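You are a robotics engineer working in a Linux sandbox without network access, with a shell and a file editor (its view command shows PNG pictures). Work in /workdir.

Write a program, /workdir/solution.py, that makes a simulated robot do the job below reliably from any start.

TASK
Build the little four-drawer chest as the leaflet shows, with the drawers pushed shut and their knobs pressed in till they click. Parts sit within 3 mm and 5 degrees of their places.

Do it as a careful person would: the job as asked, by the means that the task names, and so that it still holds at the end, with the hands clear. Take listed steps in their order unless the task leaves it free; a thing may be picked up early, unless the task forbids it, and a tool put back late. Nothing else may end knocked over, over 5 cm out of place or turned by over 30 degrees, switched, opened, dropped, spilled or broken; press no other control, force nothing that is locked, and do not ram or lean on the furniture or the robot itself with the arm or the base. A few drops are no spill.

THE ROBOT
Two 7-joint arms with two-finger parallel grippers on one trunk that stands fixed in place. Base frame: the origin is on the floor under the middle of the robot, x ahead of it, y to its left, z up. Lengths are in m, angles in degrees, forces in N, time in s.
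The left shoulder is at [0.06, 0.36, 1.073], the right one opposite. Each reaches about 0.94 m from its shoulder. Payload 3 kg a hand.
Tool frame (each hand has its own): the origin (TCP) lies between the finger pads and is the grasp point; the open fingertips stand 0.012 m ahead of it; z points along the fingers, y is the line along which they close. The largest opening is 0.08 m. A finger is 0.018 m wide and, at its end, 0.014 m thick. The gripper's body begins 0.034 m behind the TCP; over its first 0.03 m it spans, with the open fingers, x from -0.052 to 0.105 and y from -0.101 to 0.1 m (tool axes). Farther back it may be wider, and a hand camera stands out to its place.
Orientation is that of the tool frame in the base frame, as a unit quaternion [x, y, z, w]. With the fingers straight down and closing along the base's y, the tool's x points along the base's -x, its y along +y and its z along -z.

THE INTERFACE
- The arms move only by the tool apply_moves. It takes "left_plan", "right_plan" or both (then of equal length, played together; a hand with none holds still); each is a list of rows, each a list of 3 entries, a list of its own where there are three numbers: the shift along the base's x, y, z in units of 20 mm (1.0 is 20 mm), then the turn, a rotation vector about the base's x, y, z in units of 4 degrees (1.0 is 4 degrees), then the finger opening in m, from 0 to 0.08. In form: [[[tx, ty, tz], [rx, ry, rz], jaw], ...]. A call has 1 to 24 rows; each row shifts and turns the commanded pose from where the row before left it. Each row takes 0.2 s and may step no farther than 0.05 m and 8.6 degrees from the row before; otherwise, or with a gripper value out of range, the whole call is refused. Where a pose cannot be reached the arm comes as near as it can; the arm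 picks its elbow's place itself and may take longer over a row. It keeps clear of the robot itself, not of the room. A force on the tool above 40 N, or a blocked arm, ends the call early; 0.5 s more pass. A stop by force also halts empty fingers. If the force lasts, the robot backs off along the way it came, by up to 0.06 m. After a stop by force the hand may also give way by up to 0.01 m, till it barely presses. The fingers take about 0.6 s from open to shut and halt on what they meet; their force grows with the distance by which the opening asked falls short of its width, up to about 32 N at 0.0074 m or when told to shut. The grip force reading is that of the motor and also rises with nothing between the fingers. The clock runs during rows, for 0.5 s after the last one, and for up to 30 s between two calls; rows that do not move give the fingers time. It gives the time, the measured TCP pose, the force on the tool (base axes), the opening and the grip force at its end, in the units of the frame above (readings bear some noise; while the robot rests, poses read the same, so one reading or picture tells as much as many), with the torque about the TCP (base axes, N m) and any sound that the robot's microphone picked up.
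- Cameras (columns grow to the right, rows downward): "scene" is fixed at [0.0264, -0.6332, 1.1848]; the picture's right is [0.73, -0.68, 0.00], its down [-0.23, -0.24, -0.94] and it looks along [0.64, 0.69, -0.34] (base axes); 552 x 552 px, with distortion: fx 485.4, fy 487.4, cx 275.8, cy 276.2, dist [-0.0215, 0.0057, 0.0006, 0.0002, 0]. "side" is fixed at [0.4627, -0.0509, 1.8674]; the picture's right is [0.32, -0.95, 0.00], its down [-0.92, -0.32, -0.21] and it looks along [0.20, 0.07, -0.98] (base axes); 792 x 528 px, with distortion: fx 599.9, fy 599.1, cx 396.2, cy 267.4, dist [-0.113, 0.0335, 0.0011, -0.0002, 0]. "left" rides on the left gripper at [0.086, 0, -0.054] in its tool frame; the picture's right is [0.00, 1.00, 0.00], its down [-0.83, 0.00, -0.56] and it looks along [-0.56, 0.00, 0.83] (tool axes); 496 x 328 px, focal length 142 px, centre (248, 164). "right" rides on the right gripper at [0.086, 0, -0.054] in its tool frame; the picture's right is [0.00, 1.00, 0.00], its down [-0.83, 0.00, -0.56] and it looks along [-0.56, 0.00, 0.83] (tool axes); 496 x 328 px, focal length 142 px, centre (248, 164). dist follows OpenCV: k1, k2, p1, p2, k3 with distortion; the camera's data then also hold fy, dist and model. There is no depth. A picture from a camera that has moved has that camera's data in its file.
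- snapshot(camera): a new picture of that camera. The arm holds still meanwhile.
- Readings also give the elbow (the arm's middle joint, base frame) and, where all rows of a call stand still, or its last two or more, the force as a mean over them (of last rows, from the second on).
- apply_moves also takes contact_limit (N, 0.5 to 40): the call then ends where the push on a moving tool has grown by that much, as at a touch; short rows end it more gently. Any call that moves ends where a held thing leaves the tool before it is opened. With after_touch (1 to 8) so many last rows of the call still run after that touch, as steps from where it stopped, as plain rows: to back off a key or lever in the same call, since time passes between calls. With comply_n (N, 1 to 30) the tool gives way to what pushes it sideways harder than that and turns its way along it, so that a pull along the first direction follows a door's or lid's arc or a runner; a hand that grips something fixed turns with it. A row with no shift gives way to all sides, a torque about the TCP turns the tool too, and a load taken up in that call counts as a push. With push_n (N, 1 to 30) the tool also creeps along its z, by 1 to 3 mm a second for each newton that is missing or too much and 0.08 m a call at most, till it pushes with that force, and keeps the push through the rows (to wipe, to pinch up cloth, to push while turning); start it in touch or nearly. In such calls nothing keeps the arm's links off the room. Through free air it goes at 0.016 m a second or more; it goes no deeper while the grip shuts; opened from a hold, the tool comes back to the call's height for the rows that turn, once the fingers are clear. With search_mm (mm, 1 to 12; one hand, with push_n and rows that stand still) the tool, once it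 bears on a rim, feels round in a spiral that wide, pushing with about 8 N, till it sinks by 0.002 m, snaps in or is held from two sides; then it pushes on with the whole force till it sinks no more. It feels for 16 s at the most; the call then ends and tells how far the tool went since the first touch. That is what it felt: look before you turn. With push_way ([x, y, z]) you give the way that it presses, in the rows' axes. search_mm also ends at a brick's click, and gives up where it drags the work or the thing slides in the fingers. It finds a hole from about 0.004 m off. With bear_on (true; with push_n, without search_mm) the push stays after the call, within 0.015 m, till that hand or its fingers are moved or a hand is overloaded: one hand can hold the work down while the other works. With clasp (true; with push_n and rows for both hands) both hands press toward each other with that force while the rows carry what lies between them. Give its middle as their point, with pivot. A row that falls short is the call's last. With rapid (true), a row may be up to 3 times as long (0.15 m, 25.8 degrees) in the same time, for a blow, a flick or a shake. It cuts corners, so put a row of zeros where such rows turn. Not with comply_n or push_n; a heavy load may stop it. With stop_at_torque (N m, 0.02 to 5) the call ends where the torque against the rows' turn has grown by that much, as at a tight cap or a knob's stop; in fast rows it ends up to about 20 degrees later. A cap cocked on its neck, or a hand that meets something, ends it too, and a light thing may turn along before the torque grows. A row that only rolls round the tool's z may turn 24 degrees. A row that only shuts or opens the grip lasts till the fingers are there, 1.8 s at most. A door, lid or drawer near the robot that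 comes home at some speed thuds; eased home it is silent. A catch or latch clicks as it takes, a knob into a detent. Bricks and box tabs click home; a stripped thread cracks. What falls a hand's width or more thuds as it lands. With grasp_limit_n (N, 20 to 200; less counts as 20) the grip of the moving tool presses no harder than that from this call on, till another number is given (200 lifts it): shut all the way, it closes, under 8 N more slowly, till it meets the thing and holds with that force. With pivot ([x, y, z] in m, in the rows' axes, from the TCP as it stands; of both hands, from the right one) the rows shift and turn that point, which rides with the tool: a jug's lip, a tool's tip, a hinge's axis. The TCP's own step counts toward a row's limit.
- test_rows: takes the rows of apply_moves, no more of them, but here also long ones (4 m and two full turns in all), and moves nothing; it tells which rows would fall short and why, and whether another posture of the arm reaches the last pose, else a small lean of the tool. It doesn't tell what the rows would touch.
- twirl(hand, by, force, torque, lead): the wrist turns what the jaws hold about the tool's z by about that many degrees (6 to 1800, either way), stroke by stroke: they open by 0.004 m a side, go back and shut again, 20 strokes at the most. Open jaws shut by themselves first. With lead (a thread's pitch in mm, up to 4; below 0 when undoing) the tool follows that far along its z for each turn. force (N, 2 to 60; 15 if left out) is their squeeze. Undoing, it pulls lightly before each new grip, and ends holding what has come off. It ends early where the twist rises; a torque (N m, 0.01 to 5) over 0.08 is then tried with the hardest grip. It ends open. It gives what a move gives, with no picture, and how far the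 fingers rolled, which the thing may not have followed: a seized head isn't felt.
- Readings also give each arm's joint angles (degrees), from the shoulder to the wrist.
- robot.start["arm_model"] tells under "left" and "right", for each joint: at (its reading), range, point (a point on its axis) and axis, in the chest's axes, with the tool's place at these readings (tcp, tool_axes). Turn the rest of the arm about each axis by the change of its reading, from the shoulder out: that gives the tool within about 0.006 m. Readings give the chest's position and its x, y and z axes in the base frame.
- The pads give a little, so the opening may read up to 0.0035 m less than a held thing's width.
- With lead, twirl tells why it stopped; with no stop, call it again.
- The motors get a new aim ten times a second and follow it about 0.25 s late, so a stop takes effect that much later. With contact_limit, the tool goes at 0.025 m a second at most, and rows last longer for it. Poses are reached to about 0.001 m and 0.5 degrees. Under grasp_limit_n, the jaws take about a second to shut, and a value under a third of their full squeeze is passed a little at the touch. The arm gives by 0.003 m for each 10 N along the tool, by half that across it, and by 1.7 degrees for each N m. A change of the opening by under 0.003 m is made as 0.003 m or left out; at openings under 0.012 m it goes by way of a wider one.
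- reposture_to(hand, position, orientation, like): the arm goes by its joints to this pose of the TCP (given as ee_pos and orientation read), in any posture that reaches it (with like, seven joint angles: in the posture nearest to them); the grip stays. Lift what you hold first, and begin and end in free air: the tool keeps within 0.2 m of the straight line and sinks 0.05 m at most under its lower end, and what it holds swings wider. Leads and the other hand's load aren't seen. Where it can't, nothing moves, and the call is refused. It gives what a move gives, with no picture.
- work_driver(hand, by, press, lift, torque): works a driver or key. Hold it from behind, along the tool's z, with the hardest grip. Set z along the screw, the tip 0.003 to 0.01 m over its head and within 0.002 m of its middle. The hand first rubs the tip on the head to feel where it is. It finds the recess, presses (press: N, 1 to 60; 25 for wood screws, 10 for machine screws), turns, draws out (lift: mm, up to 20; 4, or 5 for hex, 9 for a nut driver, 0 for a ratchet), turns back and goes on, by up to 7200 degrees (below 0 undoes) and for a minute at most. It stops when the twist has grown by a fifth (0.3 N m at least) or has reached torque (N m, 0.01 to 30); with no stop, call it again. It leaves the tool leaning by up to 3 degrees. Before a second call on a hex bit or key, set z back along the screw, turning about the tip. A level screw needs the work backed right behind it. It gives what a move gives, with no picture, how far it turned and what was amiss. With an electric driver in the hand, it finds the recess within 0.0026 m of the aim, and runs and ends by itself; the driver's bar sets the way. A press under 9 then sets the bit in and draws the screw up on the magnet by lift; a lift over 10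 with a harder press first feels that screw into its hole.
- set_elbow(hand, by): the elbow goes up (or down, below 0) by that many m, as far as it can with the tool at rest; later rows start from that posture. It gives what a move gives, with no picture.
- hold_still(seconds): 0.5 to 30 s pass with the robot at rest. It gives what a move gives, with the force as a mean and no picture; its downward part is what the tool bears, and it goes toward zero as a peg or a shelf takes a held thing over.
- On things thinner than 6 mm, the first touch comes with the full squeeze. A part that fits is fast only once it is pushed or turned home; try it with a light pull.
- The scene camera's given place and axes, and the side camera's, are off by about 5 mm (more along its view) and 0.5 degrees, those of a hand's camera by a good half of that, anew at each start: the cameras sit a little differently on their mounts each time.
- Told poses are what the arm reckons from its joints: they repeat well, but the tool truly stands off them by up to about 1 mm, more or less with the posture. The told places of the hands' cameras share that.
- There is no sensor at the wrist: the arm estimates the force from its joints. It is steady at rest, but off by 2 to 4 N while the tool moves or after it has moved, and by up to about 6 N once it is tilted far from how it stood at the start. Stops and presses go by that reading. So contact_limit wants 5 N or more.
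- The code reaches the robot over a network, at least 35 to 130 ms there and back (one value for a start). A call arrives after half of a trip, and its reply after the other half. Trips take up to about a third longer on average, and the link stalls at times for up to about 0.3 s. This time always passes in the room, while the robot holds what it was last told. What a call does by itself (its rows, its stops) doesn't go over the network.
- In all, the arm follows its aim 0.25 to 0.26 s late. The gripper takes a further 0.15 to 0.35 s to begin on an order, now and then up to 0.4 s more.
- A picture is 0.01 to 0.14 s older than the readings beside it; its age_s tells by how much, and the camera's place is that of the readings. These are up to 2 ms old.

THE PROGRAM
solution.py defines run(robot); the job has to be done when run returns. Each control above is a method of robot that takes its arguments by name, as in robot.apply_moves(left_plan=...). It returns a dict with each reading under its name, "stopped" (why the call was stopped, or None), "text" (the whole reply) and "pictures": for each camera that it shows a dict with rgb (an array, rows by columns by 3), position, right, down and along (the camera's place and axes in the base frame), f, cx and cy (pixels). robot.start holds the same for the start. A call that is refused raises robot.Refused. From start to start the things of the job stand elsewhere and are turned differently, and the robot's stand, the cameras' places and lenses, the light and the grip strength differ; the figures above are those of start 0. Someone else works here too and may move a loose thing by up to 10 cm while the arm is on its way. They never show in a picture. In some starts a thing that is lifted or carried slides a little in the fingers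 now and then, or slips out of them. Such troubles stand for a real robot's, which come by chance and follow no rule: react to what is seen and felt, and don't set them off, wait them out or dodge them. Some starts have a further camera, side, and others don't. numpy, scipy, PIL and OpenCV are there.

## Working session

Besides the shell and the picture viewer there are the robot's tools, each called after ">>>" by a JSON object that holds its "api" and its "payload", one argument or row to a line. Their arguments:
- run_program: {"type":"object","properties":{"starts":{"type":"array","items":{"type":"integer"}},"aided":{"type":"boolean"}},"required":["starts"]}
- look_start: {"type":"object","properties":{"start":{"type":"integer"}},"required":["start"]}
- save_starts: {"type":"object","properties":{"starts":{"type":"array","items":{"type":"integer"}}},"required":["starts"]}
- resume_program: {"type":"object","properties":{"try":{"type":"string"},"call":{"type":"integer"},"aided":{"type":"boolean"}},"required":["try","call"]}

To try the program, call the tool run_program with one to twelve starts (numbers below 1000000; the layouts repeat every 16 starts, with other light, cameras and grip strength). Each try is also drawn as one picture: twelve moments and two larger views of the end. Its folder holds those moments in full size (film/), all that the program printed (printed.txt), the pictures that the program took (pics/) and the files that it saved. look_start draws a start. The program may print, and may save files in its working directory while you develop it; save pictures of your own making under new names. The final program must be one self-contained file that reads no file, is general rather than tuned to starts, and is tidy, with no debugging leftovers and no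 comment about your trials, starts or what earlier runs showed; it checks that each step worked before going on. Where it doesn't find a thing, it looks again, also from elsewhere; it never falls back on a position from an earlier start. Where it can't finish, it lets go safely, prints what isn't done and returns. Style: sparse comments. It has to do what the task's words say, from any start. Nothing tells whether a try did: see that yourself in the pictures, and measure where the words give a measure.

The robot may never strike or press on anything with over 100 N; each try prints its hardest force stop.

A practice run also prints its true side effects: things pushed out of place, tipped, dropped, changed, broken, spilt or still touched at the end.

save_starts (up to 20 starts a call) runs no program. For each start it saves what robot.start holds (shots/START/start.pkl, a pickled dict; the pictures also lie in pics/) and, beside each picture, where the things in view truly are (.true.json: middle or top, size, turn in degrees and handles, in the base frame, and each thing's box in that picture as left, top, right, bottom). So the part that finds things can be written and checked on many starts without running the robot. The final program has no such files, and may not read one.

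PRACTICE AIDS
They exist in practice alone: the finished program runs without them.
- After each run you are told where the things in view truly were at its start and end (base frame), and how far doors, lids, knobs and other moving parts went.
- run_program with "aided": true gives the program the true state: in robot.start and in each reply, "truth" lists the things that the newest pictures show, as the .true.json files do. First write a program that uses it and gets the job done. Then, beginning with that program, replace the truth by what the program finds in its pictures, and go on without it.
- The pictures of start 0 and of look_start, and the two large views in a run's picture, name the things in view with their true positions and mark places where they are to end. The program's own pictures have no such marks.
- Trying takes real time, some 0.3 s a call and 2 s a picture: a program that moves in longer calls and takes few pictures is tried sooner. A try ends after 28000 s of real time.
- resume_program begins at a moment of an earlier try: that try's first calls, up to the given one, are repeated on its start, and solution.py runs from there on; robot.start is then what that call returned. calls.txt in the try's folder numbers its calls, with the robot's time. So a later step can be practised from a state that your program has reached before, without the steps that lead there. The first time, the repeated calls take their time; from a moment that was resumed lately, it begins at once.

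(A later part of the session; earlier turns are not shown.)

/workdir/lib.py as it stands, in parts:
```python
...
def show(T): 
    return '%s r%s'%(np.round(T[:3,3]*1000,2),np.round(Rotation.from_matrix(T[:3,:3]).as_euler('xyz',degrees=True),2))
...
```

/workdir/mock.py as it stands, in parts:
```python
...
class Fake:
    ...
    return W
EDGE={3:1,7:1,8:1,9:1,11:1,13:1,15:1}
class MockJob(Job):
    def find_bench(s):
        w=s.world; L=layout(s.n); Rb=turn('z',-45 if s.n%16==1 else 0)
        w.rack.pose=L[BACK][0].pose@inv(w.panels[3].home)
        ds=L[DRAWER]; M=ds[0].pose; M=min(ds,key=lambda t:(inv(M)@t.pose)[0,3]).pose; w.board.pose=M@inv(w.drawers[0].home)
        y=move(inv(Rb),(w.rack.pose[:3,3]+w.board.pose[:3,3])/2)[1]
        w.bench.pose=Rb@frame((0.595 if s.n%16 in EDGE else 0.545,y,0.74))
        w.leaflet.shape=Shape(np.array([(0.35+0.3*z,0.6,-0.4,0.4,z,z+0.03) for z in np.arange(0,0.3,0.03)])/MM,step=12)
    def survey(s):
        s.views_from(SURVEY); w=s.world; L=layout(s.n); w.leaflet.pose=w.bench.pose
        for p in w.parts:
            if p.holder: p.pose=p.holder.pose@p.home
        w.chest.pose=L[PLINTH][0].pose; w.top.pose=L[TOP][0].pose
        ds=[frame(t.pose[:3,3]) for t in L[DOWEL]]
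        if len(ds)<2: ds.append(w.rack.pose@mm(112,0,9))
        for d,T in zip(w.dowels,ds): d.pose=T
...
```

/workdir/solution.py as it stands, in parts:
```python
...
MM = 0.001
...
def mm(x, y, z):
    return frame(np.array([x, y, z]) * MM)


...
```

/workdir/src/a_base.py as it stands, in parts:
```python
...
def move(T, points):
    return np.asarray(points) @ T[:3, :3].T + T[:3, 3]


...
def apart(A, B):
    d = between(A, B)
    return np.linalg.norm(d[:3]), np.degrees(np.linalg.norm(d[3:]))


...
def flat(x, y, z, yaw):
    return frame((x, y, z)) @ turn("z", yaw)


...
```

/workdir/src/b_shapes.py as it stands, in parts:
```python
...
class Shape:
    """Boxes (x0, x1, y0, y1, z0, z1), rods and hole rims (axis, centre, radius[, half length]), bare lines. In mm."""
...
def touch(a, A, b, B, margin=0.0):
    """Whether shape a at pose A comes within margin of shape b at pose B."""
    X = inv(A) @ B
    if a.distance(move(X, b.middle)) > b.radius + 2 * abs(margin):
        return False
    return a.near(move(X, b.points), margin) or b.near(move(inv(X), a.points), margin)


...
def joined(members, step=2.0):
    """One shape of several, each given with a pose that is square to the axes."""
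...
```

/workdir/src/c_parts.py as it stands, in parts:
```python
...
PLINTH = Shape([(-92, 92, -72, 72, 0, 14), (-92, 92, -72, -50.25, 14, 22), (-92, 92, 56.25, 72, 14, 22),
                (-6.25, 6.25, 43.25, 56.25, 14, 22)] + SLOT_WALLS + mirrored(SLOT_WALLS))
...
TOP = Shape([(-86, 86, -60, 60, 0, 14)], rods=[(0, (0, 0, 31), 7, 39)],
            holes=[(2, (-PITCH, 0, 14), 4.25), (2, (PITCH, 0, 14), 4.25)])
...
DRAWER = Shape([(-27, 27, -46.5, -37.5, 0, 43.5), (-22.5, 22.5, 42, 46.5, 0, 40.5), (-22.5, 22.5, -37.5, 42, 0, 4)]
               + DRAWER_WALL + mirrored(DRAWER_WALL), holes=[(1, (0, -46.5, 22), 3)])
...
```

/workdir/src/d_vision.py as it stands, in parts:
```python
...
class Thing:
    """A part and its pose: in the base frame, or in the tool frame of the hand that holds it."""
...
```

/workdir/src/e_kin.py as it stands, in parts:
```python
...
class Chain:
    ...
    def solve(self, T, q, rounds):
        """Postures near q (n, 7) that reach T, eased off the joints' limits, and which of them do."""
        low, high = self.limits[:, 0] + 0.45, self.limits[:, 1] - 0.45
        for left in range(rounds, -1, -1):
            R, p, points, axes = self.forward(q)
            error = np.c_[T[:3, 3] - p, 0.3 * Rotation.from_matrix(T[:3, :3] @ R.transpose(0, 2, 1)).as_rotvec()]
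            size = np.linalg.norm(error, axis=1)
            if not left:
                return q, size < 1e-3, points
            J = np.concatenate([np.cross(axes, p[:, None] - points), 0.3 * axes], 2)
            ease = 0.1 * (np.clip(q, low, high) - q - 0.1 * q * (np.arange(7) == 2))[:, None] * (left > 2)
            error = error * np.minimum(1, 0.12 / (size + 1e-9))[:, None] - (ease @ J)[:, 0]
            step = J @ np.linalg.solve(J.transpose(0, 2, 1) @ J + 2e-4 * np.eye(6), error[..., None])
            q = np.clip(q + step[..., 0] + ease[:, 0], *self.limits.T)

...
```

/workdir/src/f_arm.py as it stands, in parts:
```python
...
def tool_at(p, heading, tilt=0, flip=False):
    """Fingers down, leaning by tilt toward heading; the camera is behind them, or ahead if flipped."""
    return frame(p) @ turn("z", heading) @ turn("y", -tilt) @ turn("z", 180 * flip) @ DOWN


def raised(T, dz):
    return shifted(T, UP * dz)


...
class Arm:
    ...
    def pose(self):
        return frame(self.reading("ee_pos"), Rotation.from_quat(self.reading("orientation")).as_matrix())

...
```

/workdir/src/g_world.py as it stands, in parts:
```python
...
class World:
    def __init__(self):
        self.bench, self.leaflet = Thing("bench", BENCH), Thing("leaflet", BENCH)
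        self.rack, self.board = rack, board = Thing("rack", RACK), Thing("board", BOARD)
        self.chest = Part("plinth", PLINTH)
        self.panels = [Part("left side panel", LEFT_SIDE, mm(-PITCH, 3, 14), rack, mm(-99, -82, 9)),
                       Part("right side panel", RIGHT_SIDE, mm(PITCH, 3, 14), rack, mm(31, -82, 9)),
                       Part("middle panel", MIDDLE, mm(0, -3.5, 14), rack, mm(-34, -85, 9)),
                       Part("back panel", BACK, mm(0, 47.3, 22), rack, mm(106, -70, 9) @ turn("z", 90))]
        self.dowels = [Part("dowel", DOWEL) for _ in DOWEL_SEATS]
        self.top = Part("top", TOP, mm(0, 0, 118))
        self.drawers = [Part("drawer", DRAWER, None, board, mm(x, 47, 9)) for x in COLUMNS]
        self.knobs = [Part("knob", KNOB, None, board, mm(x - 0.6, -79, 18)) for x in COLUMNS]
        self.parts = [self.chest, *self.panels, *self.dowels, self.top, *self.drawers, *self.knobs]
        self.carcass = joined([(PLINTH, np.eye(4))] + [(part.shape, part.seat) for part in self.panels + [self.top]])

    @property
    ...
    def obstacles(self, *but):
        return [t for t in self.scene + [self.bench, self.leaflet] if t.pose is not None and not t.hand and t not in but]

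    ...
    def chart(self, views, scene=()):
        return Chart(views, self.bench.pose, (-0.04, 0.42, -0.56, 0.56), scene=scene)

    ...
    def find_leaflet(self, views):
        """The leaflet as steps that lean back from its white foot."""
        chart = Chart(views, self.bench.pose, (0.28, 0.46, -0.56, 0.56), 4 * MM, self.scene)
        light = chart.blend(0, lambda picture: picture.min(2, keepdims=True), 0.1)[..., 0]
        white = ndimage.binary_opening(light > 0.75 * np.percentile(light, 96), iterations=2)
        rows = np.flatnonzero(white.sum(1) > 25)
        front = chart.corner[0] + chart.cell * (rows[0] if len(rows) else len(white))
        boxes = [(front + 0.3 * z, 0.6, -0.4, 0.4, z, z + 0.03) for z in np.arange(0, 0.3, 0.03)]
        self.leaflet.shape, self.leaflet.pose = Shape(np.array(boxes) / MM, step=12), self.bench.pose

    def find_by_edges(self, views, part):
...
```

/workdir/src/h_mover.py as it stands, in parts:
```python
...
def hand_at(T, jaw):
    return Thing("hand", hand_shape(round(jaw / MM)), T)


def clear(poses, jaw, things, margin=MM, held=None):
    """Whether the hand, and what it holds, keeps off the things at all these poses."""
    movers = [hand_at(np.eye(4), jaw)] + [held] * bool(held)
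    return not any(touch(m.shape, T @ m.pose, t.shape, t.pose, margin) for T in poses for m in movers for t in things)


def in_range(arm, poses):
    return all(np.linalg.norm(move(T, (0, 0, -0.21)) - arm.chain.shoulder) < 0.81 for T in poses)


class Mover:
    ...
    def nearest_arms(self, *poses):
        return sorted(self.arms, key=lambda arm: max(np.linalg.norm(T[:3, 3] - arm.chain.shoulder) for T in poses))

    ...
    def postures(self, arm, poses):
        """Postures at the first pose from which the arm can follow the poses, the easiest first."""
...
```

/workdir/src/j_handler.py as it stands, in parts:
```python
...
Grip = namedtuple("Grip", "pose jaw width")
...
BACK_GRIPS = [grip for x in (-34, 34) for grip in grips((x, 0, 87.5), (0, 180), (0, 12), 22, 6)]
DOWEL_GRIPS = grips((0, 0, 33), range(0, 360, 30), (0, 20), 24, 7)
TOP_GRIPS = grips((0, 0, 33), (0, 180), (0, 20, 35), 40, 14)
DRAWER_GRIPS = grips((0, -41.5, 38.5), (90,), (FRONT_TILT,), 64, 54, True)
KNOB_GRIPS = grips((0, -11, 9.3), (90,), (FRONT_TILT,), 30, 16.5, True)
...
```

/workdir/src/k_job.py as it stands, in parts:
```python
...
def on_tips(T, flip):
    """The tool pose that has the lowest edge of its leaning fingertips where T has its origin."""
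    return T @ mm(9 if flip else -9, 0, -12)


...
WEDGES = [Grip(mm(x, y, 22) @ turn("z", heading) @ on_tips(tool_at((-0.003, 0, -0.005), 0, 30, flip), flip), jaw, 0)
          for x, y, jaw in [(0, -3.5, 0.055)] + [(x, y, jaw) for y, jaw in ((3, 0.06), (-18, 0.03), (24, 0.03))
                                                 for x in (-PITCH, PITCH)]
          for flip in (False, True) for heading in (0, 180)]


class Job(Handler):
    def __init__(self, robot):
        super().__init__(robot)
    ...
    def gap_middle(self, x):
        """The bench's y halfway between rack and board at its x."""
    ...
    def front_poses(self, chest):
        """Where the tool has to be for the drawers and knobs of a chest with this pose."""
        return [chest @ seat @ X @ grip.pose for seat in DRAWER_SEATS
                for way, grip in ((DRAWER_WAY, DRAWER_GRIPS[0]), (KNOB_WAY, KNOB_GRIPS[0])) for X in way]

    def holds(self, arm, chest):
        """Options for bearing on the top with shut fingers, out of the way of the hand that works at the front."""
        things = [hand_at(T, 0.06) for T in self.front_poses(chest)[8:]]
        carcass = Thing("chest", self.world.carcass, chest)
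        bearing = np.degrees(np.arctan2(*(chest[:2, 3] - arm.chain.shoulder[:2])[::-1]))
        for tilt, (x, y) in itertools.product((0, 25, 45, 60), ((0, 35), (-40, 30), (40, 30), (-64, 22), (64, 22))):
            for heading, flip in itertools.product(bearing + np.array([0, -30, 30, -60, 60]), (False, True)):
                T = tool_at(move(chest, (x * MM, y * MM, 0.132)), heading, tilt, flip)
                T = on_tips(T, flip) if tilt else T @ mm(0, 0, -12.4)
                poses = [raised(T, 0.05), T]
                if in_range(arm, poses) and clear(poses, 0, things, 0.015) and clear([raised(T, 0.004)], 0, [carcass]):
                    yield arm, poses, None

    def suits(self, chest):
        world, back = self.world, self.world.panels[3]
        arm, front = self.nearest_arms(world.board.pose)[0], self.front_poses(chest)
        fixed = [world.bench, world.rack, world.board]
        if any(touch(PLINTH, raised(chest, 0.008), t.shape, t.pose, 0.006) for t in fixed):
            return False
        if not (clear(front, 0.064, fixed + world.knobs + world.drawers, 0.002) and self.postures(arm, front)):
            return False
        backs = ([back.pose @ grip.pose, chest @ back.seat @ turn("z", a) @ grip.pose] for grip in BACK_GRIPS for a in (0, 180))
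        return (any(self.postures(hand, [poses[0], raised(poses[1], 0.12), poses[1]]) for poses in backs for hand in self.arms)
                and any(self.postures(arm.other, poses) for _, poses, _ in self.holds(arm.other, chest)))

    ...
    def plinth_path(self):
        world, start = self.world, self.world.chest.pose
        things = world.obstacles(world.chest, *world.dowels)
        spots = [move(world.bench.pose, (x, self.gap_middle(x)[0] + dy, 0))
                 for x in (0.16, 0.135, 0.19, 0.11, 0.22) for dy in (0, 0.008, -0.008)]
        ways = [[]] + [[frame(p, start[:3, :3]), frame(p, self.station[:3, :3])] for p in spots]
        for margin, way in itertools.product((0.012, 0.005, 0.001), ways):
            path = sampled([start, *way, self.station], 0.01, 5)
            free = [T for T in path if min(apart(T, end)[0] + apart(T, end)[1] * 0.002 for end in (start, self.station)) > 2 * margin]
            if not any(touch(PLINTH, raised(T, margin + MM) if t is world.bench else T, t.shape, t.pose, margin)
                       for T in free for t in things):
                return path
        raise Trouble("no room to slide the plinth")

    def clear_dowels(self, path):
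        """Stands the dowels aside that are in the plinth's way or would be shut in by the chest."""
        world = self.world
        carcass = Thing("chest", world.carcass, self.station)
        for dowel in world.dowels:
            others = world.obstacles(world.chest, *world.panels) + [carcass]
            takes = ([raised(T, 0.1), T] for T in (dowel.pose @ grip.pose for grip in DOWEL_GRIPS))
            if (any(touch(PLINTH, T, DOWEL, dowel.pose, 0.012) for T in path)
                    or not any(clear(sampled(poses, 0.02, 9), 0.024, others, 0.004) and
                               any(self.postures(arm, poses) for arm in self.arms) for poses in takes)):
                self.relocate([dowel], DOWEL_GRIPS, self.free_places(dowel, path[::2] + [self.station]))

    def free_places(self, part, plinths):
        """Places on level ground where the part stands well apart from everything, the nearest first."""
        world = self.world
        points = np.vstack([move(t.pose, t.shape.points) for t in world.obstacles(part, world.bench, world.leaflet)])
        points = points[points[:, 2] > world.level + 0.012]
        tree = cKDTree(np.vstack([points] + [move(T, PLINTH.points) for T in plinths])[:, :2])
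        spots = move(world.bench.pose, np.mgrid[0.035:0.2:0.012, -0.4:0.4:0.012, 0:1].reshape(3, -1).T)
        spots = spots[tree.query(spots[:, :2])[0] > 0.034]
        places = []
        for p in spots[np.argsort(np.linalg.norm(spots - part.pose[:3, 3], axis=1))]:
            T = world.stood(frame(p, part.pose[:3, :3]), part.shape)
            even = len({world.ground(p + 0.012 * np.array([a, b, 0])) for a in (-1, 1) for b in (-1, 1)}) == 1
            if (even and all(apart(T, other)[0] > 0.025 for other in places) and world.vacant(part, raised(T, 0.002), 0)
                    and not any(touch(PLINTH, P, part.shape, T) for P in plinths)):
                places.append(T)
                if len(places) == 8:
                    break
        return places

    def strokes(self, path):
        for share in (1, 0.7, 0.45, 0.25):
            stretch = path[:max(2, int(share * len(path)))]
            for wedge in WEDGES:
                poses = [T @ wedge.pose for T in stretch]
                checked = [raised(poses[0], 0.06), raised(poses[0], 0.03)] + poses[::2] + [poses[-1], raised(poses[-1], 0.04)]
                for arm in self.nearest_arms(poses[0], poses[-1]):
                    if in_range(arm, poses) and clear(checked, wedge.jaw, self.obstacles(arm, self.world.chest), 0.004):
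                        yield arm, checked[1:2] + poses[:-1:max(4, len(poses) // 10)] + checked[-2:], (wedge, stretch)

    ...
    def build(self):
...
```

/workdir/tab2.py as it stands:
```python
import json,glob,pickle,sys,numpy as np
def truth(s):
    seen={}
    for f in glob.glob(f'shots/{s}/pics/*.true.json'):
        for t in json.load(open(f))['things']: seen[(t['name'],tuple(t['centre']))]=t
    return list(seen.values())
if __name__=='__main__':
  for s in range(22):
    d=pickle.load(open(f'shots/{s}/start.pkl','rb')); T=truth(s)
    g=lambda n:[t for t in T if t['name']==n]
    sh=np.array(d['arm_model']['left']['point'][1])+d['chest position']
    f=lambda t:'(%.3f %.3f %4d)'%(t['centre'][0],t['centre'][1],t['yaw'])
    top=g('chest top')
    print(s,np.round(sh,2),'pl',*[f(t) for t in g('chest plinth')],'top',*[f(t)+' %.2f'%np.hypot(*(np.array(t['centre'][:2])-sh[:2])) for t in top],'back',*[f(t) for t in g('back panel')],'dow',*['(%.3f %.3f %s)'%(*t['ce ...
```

```bash
cd /workdir && cat > m1.py <<'EOF'
from mock import *
n=int(sys.argv[1]); f=Fake(n); j=MockJob(f); j.n=n; j.find_bench(); j.survey(); world=j.world
for x,aside in((0.135,0.025),(0.135,0.012),(0.115,0.025)):
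    y,to=j.gap_middle(x); chest=world.bench.pose@flat(x,y+to*aside,0,0)@FACING
    arm,front=j.nearest_arms(world.board.pose)[0],j.front_poses(chest); back=world.panels[3]
    fixed=[world.bench,world.rack,world.board]
    print(show(chest),[touch(PLINTH,raised(chest,0.008),t.shape,t.pose,0.006) for t in fixed],[[t.name for t in fixed+world.knobs+world.drawers if not clear([T],0.064,[t],0.002)] for T in front],len(j.postures(arm,front)),[len(j.postures(arm,[T])) for T in front])
    print([len(j.postures(arm.other,p)) for _,p,_ in list(j.holds(arm.other,chest))[:10]])
    print([len(j.postures(arm.other,[chest@back.seat@g.pose])) for g in BACK_GRIPS])
for p in world.drawers+world.knobs:
    g=(DRAWER_GRIPS if p.shape is DRAWER else KNOB_GRIPS)[0]; T=p.pose@g.pose
    print(p.name,[t.name for t in world.obstacles() if not clear([T],g.jaw,[t])],[np.degrees(q).round() for q in j.postures(arm,[T])])
EOF
export OMP_NUM_THREADS=1; python3 m1.py 0
```

```text
[680.    66.17 740.  ] r[  0.   0. -90.] [np.False_, np.False_, False] [[], [], [], [], [], [], [], [], [], [], [], [], [], [], [], []] 5 [6, 6, 7, 6, 7, 8, 8, 8, 7, 6, 5, 5, 7, 7, 7, 7]
[]
[3, 2, 4, 2, 4, 2, 5, 3]
[680.    53.17 740.  ] r[  0.   0. -90.] [np.False_, np.False_, np.False_] [[], [], [], [], [], [], [], [], [], [], [], [], [], [], [], []] 5 [6, 8, 8, 6, 7, 8, 9, 8, 7, 5, 7, 5, 7, 8, 8, 7]
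[]
[4, 2, 4, 2, 4, 2, 5, 2]
[660.    66.52 740.  ] r[  0.   0. -90.] [np.False_, np.False_, False] [[], [], [], [], [], [], [], [], [], [], [], [], [], [], [], []] 5 [6, 5, 8, 6, 7, 8, 6, 8, 7, 6, 5, 5, 7, 8, 6, 7]
[]
[4, 2, 4, 2, 5, 2, 5, 3]
drawer ['drawer'] [array([  19.,   49.,   -2.,   93., -119.,   13.,  -47.]), array([ -10.,   54.,   33.,   97., -125.,   30.,  -64.]), array([ 55.,  64., -34.,  81., 142.,  -5.,  85.]), array([  44.,   57.,  -20.,  104.,   31.,  -21., -174.]), array([ -35.,   79.,   65.,  102., -138.,   53.,  -86.]), array([ 60.,  69., -56., 101., -46., -23., -80.])]
drawer ['drawer', 'drawer'] [array([  13.,   47.,   -2.,   95., -136.,   10.,  -34.]), array([ -19.,   52.,   34.,  101., -132.,   27.,  -63.]), array([ -43.,   76.,   63.,  106., -140.,   47.,  -87.]), array([ 53.,  61., -37.,  90., 149.,   3.,  75.]), array([  28.,   52.,   -9.,  110.,   25.,  -28., -182.])]
drawer ['drawer', 'drawer'] [array([ -23.,   50.,   30.,  102., -140.,   21.,  -57.]), array([   2.,   45.,    4.,   97., -150.,   10.,  -28.]), array([ -51.,   74.,   61.,  107., -141.,   41.,  -88.]), array([ 46.,  56., -36.,  96., 152.,   9.,  64.])]
drawer ['drawer'] [array([ -55.,   70.,   57.,  106., -141.,   32.,  -89.]), array([ -32.,   51.,   32.,  101., -147.,   17.,  -57.]), array([ 35.,  51., -31.,  99., 151.,  13.,  55.]), array([ -11.,   46.,   12.,   97., -160.,   10.,  -28.])]
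knob [] [array([  23.,   40.,   -0.,  111., -134.,   22.,  -28.]), array([ -15.,   49.,   39.,  115., -135.,   40.,  -52.]), array([  57.,   50.,  -35.,  104., -151.,    7.,   11.]), array([ -42.,   78.,   65.,  120., -146.,   62.,  -77.]), array([ 76.,  65., -48., 102., 159.,   5.,  84.])]
knob [] [array([   3.,   38.,   12.,  116., -145.,   26.,  -29.]), array([  33.,   40.,  -16.,  113., -154.,   17.,   -3.]), array([ -52.,   75.,   63.,  124., -148.,   56.,  -79.])]
knob [] [array([ -21.,   40.,   27.,  120., -153.,   28.,  -36.]), array([ -60.,   73.,   62.,  126., -151.,   49.,  -81.])]
knob [] [array([ -66.,   68.,   59.,  125., -153.,   39.,  -80.]), array([ 61.,  57., -51., 122., 157.,  29.,  67.])]
```

```bash
cd /workdir && sed -i 's/DRAWER_GRIPS = grips((0, -41.5, 38.5), (90,), (FRONT_TILT,), 64, 54, True)/DRAWER_GRIPS = grips((0, -43, 40), (90,), (FRONT_TILT,), 59, 54, True)/' src/j_handler.py && cat > m1.py <<'EOF'
from mock import *
n=int(sys.argv[1]); f=Fake(n); j=MockJob(f); j.n=n; j.find_bench(); j.survey(); world=j.world
chest=flat(0.68,0.066,0.74,-90)
things=[hand_at(T,0.06) for T in j.front_poses(chest)[8:]]; carcass=Thing('c',world.carcass,chest)
for x,y in ((0,42),(-40,42),(-60,42),(-64,22)):
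  for h,t,fl in((0,0,1),(0,0,0),(180,15,0),(180,15,1),(-30,0,1),(-60,0,1),(-90,25,0),(-90,25,1),(-60,25,0),(-60,25,1),(-120,25,0),(-120,25,1),(-90,45,1)):
    T=tool_at(move(chest,(x*MM,y*MM,0.132)),h,t,fl); T=on_tips(T,fl) if t else T@mm(0,0,-12.4)
    m=max([m for m in(-1,0,5,10,15,20,30,40) if m<0 or clear([T],0,things,m*MM)])
    print('%d/%d/%d:%d%s%d'%(h,t,fl,m,'+' if clear([raised(T,0.004)],0,[carcass]) else '-',len(j.postures(j.arms[0],[T]))),end=' ')
  print()
EOF
export OMP_NUM_THREADS=1; python3 m1.py 0
```

```text
0/0/1:15+4 0/0/0:0+4 180/15/0:20+4 180/15/1:0+4 -30/0/1:10+2 -60/0/1:-1+2 -90/25/0:-1+4 -90/25/1:-1+4 -60/25/0:-1+4 -60/25/1:-1+4 -120/25/0:-1+3 -120/25/1:-1+5 -90/45/1:-1+2 
0/0/1:15+4 0/0/0:-1+4 180/15/0:20+4 180/15/1:-1+3 -30/0/1:0+2 -60/0/1:-1+2 -90/25/0:-1+4 -90/25/1:-1+4 -60/25/0:-1+4 -60/25/1:-1+3 -120/25/0:15+4 -120/25/1:15+4 -90/45/1:0+3 
0/0/1:15+4 0/0/0:-1+5 180/15/0:20+4 180/15/1:-1+3 -30/0/1:0+3 -60/0/1:-1+2 -90/25/0:0+4 -90/25/1:0+3 -60/25/0:-1+4 -60/25/1:-1+2 -120/25/0:20+4 -120/25/1:20+4 -90/45/1:10+3 
0/0/1:0+4 0/0/0:0+5 180/15/0:5+3 180/15/1:0+4 -30/0/1:-1+3 -60/0/1:-1+2 -90/25/0:0+4 -90/25/1:0+3 -60/25/0:-1+4 -60/25/1:-1+3 -120/25/0:15+4 -120/25/1:10+5 -90/45/1:0+3 
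```

```bash
cd /workdir && python3 - <<'EOF'
s=open('src/k_job.py').read()
i=s.index("        bearing = np.degrees(np.arctan2(*(chest"); j=s.index("    def suits")
s=s[:i]+'''        for tilt, x, heading, flip in itertools.product((0, 15, 30, 45, 60), (0, -30, 30, -60, 60), range(0, 360, 30), (0, 1)):
            T = chest @ tool_at((x * MM, 0.042, 0.132), heading, tilt, flip)
            T = on_tips(T, flip) if tilt else T @ mm(0, 0, -12.4)
            poses = [raised(T, 0.05), T]
            if in_range(arm, poses) and clear(poses[::-1], 0, things, 0.012) and clear([raised(T, 0.004)], 0, [carcass]):
                yield arm, poses, None

'''+s[j:]
s=s.replace("clear(front, 0.064,","clear(front, 0.06,")
open('src/k_job.py','w').write(s)
EOF
export OMP_NUM_THREADS=1; (python3 mock.py 0 1 2 3 4 5 6 7 > /tmp/m0.txt 2>&1 &  python3 mock.py 8 9 10 11 12 13 14 15 > /tmp/m1.txt 2>&1; wait); cat /tmp/m0.txt /tmp/m1.txt | cut -c1-400 | head -60
```

```text
== 0 station(135 21 0) 0.1s TROUBLE no way to move the dowel aside | sim 46 real 1
== 1 TROUBLE no place to build the chest at | sim 46 real 4
== 2 station(135 22 0) 0.1s TROUBLE no room to slide the plinth | sim 46 real 1
== 3    !short left [ 695.     22.75 1060.  ] r[-180.   15. -130.] [ 42.  31. -14.  78.  -8.  69.  83.]
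station(135 22 0) 0.1s TROUBLE no room to slide the plinth | sim 46 real 1
== 4 station(135 20 0) 0.1s L:dowe down L:dowe    !short left [752. 129. 831.] r[180.   0. 180.] [18. 49.  0. 80. -0. 51. 18.]
down stroke(46) L:left L:righ L:midd L:back L:dowe L:dowe L:top hold(-0 42 t0) TROUBLE no way to move the drawer aside | sim 316 real 5
== 5 station(135 21 0) 0.1s L:dowe down L:dowe down stroke(51) L:left L:righ L:midd L:back L:dowe L:dowe TROUBLE no way to fit the top | sim 275 real 5
== 6 station(135 22 0) 0.1s L:dowe down stroke(12) L:left L:righ L:midd L:back L:dowe L:dowe L:top hold(0 42 t0) TROUBLE no way to move the drawer aside | sim 281 real 4
== 7    !short left [ 695.     27.75 1060.  ] r[-180.   15. -130.] [ 41.  31. -13.  79.  -9.  68.  83.]
station(135 22 0) 0.1s L:dowe* down TROUBLE no way to move the dowel aside | sim 73 real 1
== 8    !short left [ 695.     24.61 1060.  ] r[-180.   15. -130.] [ 41.  31. -13.  79.  -8.  69.  83.]
station(135 19 0) 0.1s L:dowe* down L:dowe down stroke(11) R:dowe down stroke(10)    !short left [808.58  44.9  831.89] r[180.   30.   82.8] [ 17.  69.  -0.  47.  34.  63. -96.]
R:dowe* down L:left L:righ L:midd L:back L:dowe L:dowe L:top hold(-0 42 t0) TROUBLE no way to move the drawer aside | sim 375 real 6
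== 9    !short left [ 695.     21.13 1060.  ] r[-180.   15. -130.] [ 42.  31. -14.  78.  -8.  69.  83.]
station(135 21 0) 0.1s R:dowe* down stroke(20) stroke(12) L:left* L:righ L:midd L:back L:dowe R:dowe L:top hold(0 42 t0) TROUBLE no way to move the drawer aside | sim 315 real 5
== 10 station(135 21 0) 0.1s R:dowe down stroke(24) L:left L:righ L:midd L:back L:dowe L:dowe L:top hold(0 42 t0) TROUBLE no way to move the drawer aside | sim 293 real 4
== 11    !short left [ 695.     22.44 1060.  ] r[-180.   15. -130.] [ 42.  31. -14.  78.  -8.  69.  83.]
station(135 20 0) 0.1s L:dowe* down TROUBLE no way to move the dowel aside | sim 76 real 2
== 12 station(135 22 0) 0.1s L:dowe down TROUBLE no way to move the dowel aside | sim 73 real 2
== 13    !short left [ 695.     26.67 1060.  ] r[-180.   15. -130.] [ 41.  31. -14.  79.  -8.  69.  83.]
station(135 23 0) 0.1s L:dowe* down L:dowe down stroke(33) stroke(20) L:left L:righ L:midd L:back L:dowe L:dowe L:top hold(0 42 t0) TROUBLE no way to move the drawer aside | sim 317 real 5
== 14 station(135 21 0) 0.1s L:dowe down R:dowe down stroke(10) L:left L:righ L:midd L:back L:dowe R:dowe L:top hold(-0 42 t0) TROUBLE no way to move the drawer aside | sim 333 real 5
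== 15 station(135 24 0) 0.1s R:dowe down R:dowe down stroke(12) TROUBLE no way to slide the plinth | sim 82 real 1
```

```bash
cd /workdir && cat > m1.py <<'EOF'
from mock import *
n=int(sys.argv[1]); f=Fake(n); j=MockJob(f); j.n=n
try: j.build()
except Trouble as e: print(e)
world=j.world; arm=j.arms[1]; g=DRAWER_GRIPS[0]
for p in world.drawers:
    T=p.pose@g.pose
    print([[t.name for t in j.obstacles(arm) if not clear([raised(T,dz)],g.jaw,[t])] for dz in(0,0.015,0.03,0.06,0.1)])
    for g2 in SHIFTING_GRIPS[DRAWER]:
        T=p.pose@g2.pose; print('   ',[t.name for t in j.obstacles(arm) if not clear([T],g2.jaw,[t])],len(j.postures(arm,[T])),end='')
    print()
for X in DRAWER_WAY:
    T=world.chest.pose@DRAWER_SEATS[0]@X@g.pose
    print([[t.name for t in j.obstacles(arm) if not clear([raised(T,dz)],g.jaw,[t])] for dz in(0,0.015,0.03,0.06,0.1)])
EOF
export OMP_NUM_THREADS=1; python3 m1.py 6
```

```text
station(135 22 0) 0.1s L:dowe down stroke(12) L:left L:righ L:midd L:back L:dowe L:dowe L:top hold(0 42 t0) no way to move the drawer aside
[['plinth', 'drawer'], ['plinth'], ['plinth'], ['plinth'], []]
    ['plinth'] 2    [] 3    ['plinth'] 1    [] 6
[['drawer', 'drawer'], [], [], [], []]
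    [] 2    [] 4    [] 1    [] 6
[['drawer', 'drawer'], [], [], [], []]
    [] 3    [] 4    [] 3    [] 6
[['drawer'], [], [], [], []]
    [] 3    [] 4    [] 3    [] 6
[[], [], [], [], []]
[[], [], [], [], []]
```

```bash
cd /workdir && python3 - <<'EOF'
s=open('src/j_handler.py').read()
s=s.replace("(0, -43, 40)","(0, -43.5, 41)").replace("range(0, 360, 30), (0, 20), 24, 7)","range(0, 360, 30), (0, 20, 36), 24, 7)")
open('src/j_handler.py','w').write(s)
s=open('src/e_kin.py').read()
s=s.replace("size < 1e-3, points","size < 2e-3, points").replace("(left > 2)","(left > 3)")
open('src/e_kin.py','w').write(s)
s=open('src/g_world.py').read()
s=s.replace('''        self.carcass = joined([(PLINTH, np.eye(4))] + [(part.shape, part.seat) for part in self.panels + [self.top]])
''','''        self.walls = joined([(PLINTH, np.eye(4))] + [(part.shape, part.seat) for part in self.panels])
        self.carcass = joined([(self.walls, np.eye(4)), (TOP, self.top.seat)])
''')
s=s.replace('''        rows = np.flatnonzero(white.sum(1) > 25)
        front = chart.corner[0] + chart.cell * (rows[0] if len(rows) else len(white))
        boxes = [(front + 0.3 * z, 0.6, -0.4, 0.4, z, z + 0.03) for z in np.arange(0, 0.3, 0.03)]
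        self.leaflet.shape, self.leaflet.pose = Shape(np.array(boxes) / MM, step=12), self.bench.pose
''','''        cells = chart.corner + np.argwhere(white & (white.sum(1, keepdims=True) > 25)) * chart.cell
        if len(cells):
            front, y = cells[:, 0].min(), np.median(cells[:, 1])
            boxes = [(front + 0.3 * z, 0.6, y - 0.33, y + 0.33, z, z + 0.03) for z in np.arange(0, 0.3, 0.03)]
            self.leaflet.shape, self.leaflet.pose = Shape(np.array(boxes) / MM, step=12), self.bench.pose
''')
open('src/g_world.py','w').write(s)
s=open('src/k_job.py').read()
s=s.replace('''          for flip in (False, True) for heading in (0, 180)]
''','''          for flip in (False, True) for heading in (0, 180)]
# Fingertips pressed on its rim, which only draw it along.
DRAGS = [Grip(mm(x, y, 22) @ on_tips(tool_at((0, 0, 0), heading, 30), False), 0.04, 0)
         for x, y, heading in ((0, -60, 90), (0, 63, -90), (-82, 0, 0), (82, 0, 180))]
''')
s=s.replace('''        for share in (1, 0.7, 0.45, 0.25):
            stretch = path[:max(2, int(share * len(path)))]
            for wedge in WEDGES:
''','''        for wedges, share in itertools.product((WEDGES, DRAGS), (1, 0.7, 0.45, 0.25)):
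            stretch = path[:max(2, int(share * len(path)))]
            for wedge in wedges if wedges is WEDGES or apart(path[0], stretch[-1])[1] < 8 else []:
''')
s=s.replace("things = world.obstacles(world.chest, *world.dowels)","things = world.obstacles(world.chest, world.bench, world.leaflet, *world.dowels)")
s=s.replace('''            if not any(touch(PLINTH, raised(T, margin + MM) if t is world.bench else T, t.shape, t.pose, margin)
                       for T in free for t in things):''','''            if not any(touch(PLINTH, T, t.shape, t.pose, margin) for T in free for t in things):''')
s=s.replace('''        carcass = Thing("chest", world.carcass, self.station)
        for dowel in world.dowels:
            others = world.obstacles(world.chest, *world.panels) + [carcass]
''','''        for dowel in world.dowels:
            others = world.obstacles(world.chest, *world.panels) + [Thing("chest", world.walls, self.station)]
''')
s=s.replace('''        spots = move(world.bench.pose, np.mgrid[0.035:0.2:0.012, -0.4:0.4:0.012, 0:1].reshape(3, -1).T)
''','''        spots = np.mgrid[0.035:0.2:0.012, -0.4:0.4:0.012, 0:1].reshape(3, -1).T
        spots = move(world.bench.pose, spots[np.abs(spots[:, 1] - self.gap_middle(0.14)[0]) > 0.145])
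''')
open('src/k_job.py','w').write(s)
s=open('mock.py').read()
s=s.replace("(0.35+0.3*z,0.6,-0.4,0.4,z,z+0.03)","((0.35 if s.n%16 in EDGE else 0.385)+0.3*z,0.6,-0.4,0.4,z,z+0.03)").replace("EDGE={3:1,7:1,8:1,9:1,11:1,13:1,15:1}","EDGE={3,7,8,9,11,13,15}")
open('mock.py','w').write(s)
EOF
cat > mall.sh <<'EOF'
export OMP_NUM_THREADS=1; cd /workdir; (python3 mock.py 0 1 2 3 4 5 6 7 > /tmp/m0.txt 2>&1 &  python3 mock.py 8 9 10 11 12 13 14 15 > /tmp/m1.txt 2>&1; wait); cat /tmp/m0.txt /tmp/m1.txt | sed 's/L:left L:righ L:midd L:back/PANELS/; s/R:knob R:knob R:knob R:knob/KNOBS/' | cut -c1-400 | head -60
EOF
bash mall.sh
```

```text
== 0 station(135 21 0) 0.1s stroke(39) PANELS L:dowe L:dowe L:top hold(0 42 t0) R:draw R:draw R:draw    !short right [ 738.5 -340.   844.5] r[180. -47.  -0.] [ -17.   39.   16.  101. -149.    7.  -41.]
   !short right [ 513.   -128.02  855.  ] r[180. -47.  -0.] [ -26.   22.   53.  142. -127.   39.  -42.]
R:draw* down hold(0 42 t0) R:draw* R:knob R:knob* R:knob down hold(0 42 t0) R:knob R:knob down hold(0 42 t0) R:knob* | sim 686 real 9
== 1 TROUBLE no place to build the chest at | sim 46 real 4
== 2 station(135 22 0) 0.1s R:dowe down R:dowe down stroke(38) PANELS L:dowe R:dowe L:top hold(0 42 t0) R:draw R:draw R:draw    !short right [ 738.5 -340.   844.5] r[180. -47.  -0.] [ -17.   39.   16.  101. -149.    7.  -41.]
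   !short right [ 513.   -128.95  855.  ] r[180. -47.  -0.] [ -26.   22.   53.  142. -127.   39.  -42.]
R:draw* down hold(0 42 t0) R:draw* R:knob R:knob* R:knob down hold(0 42 t0) R:knob R:knob down hold(0 42 t0) R:knob* | sim 743 real 10
== 3    !short left [ 695.     22.75 1060.  ] r[-180.   15. -130.] [ 42.  31. -15.  78.  -8.  69.  83.]
station(135 22 0) 0.1s R:dowe* down stroke(36) stroke(13) PANELS L:dowe R:dowe    !short right [730.    -3.05 905.  ] r[180.   0.  90.] [ 25.  49.   5.  69.  -4.  62. 119.]
L:top hold(0 42 t0) R:draw* R:draw R:draw    !short right [ 788.5 -340.   844.5] r[180. -47.  -0.] [  -9.   46.    6.   87. -141.   -0.  -45.]
R:draw* down hold(0 42 t0) R:draw* R:knob R:knob R:knob* R:knob down hold(0 42 t0) R:knob* | sim 686 real 9
== 4 station(135 20 0) 0.1s R:dowe down stroke(46) PANELS L:dowe L:dowe L:top hold(-0 42 t0) R:draw R:draw    !short right [ 738.5 -317.   844.5] r[180. -47.  -0.] [  -8.   38.    9.  100. -150.    6.  -34.]
   !short right [513.   -22.81 828.  ] r[180. -47.   0.] [  -1.   31.   41.  131. -117.   46.  -44.]
R:draw    !short right [ 738.5 -390.   844.5] r[180. -47.  -0.] [ -36.   44.   31.  102. -145.    9.  -59.]
   !short right [ 513.   -180.59  855.  ] r[180. -47.   0.] [ -52.   33.   70.  148. -134.   45.  -51.]
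R:draw* down hold(-0 42 t0) R:draw R:knob R:knob* R:knob* R:knob down hold(0 42 t0) R:knob* | sim 665 real 9
== 5 station(135 21 0) 0.1s L:dowe down L:dowe down stroke(51) PANELS L:dowe L:dowe L:top hold(-0 42 t0) R:draw R:draw R:draw R:draw* down hold(-0 42 t0) R:draw* R:knob R:knob R:knob* R:knob down hold(-0 42 t0) R:knob* | sim 683 real 9
== 6 station(135 22 0) 0.1s stroke(12) PANELS L:dowe L:dowe L:top hold(0 42 t0) R:draw* R:draw R:draw    !short right [ 741.17 -340.38  844.5 ] r[180. -47.   2.] [ -21.   41.   20.  100. -149.    7.  -45.]
   !short right [ 513.   -129.05  855.  ] r[180.   -47.     0.52] [ -31.   25.   58.  143. -128.   41.  -44.]
R:draw* down hold(0 42 t0) R:draw* R:knob R:knob* R:knob* R:knob down hold(0 42 t0) R:knob* | sim 631 real 8
== 7    !short left [ 695.     27.75 1060.  ] r[-180.   15. -130.] [ 42.  31. -14.  79.  -8.  68.  83.]
station(135 22 0) 0.1s L:dowe* down TROUBLE no way to move the dowel aside | sim 73 real 2
== 8    !short left [ 695.     24.61 1060.  ] r[-180.   15. -130.] [ 42.  31. -14.  79.  -8.  69.  83.]
station(135 19 0) 0.1s L:dowe* down stroke(11) stroke(10) PANELS L:dowe L:dowe L:top hold(0 42 t0) R:draw* R:draw R:draw    !short right [ 778.33 -339.73  844.5 ] r[180. -47.   1.] [ -12.   45.   11.   90. -144.    2.  -46.]
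R:draw* down hold(0 42 t0) R:draw* R:knob R:knob R:knob* R:knob down hold(0 42 t0) R:knob* | sim 649 real 9
== 9    !short left [ 695.     21.13 1060.  ] r[-180.   15. -130.] [ 42.  31. -14.  78.  -8.  69.  83.]
station(135 21 0) 0.1s R:dowe* down stroke(20) stroke(12) PANELS L:dowe L:dowe L:top hold(0 42 t0) R:draw* R:draw R:draw    !short right [ 788.5 -340.   844.5] r[180. -47.  -0.] [  -9.   46.    6.   87. -141.   -0.  -45.]
R:draw* down hold(0 42 t0) R:draw R:knob R:knob R:knob* R:knob down hold(0 42 t0) R:knob | sim 675 real 9
== 10 station(135 21 0) 0.1s R:dowe down stroke(24) PANELS L:dowe L:dowe L:top hold(0 42 t0) R:draw R:draw R:draw R:draw* down hold(0 42 t0) R:draw* R:knob R:knob R:knob* R:knob down hold(0 42 t0) R:knob | sim 650 real 9
== 11    !short left [ 695.     22.44 1060.  ] r[-180.   15. -130.] [ 43.  31. -15.  78.  -8.  69.  83.]
station(135 20 0) 0.1s L:dowe* down TROUBLE no way to move the dowel aside | sim 76 real 2
== 12 station(135 22 0) 0.1s TROUBLE no way to move the dowel aside | sim 46 real 1
== 13    !short left [ 695.     26.67 1060.  ] r[-180.   15. -130.] [ 42.  31. -14.  79.  -8.  69.  83.]
station(135 23 0) 0.1s L:dowe* down R:dowe down stroke(33) PANELS L:dowe R:dowe L:top*    !short left [849. 362. 839.] r[180.   0.  90.] [ -0.  63.   1.  53.  -1.  64. -90.]
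hold(0 42 t0) R:draw R:draw R:draw    !short right [ 785.68 -338.21  844.5 ] r[180. -47.  -1.] [  -7.   45.    5.   88. -141.    1.  -43.]
R:draw* down hold(0 42 t0) R:draw R:knob R:knob R:knob* R:knob down hold(0 42 t0) R:knob | sim 703 real 9
== 14 station(135 21 0) 0.1s R:dowe down R:dowe down stroke(10) PANELS L:dowe R:dowe L:top hold(-0 42 t0) R:draw* R:draw    !short right [ 738.5 -317.   844.5] r[180. -47.  -0.] [  -8.   38.    9.  100. -151.    6.  -34.]
   !short right [513.   -21.98 828.  ] r[180. -47.   0.] [  -1.   31.   41.  131. -117.   46.  -44.]
R:draw    !short right [ 738.5 -390.   844.5] r[180. -47.  -0.] [ -36.   44.   31.  102. -145.    9.  -59.]
   !short right [ 513.   -176.96  855.  ] r[-180.  -47.    0.] [ -51.   33.   70.  148. -134.   46.  -51.]
R:draw* down hold(0 42 t0) R:draw R:knob R:knob* R:knob* R:knob down hold(0 42 t0) R:knob | sim 688 real 9
== 15 station(135 24 0) 0.1s R:dowe down R:dowe down stroke(12) PANELS R:dowe    !short right [ 695.     86.25 1060.  ] r[180.   0. 180.] [35. 67. -2. 14.  1. 99. 35.]
R:dowe* L:top hold(-0 42 t0) R:draw* R:draw    !short right [ 779.62 -322.21  844.5 ] r[180. -47.   7.] [ -17.   47.   17.   88. -147.   -0.  -50.]
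R:draw    !short right [ 788.51 -394.67  844.5 ] r[180. -47.   7.] [ -30.   52.   24.   86. -139.   -3.  -69.]
   !short left [ 695.     18.95 1060.  ] r[180.   0. -30.] [  22.   33.    9.   73.   -5.   74. -179.]
R:draw* down    !short left [772.    18.95 934.4 ] r[180.   0. -30.] [  26.   57.   -1.   50.    1.   73. -185.]
hold(-0 42 t0) R:draw** R:knob R:knob* R:knob* R:knob*    !short left [ 695.     18.95 1060.  ] r[180.   0. -30.] [  28.   33.    1.   73.   -0.   74. -182.]
| sim 638 real 8
```

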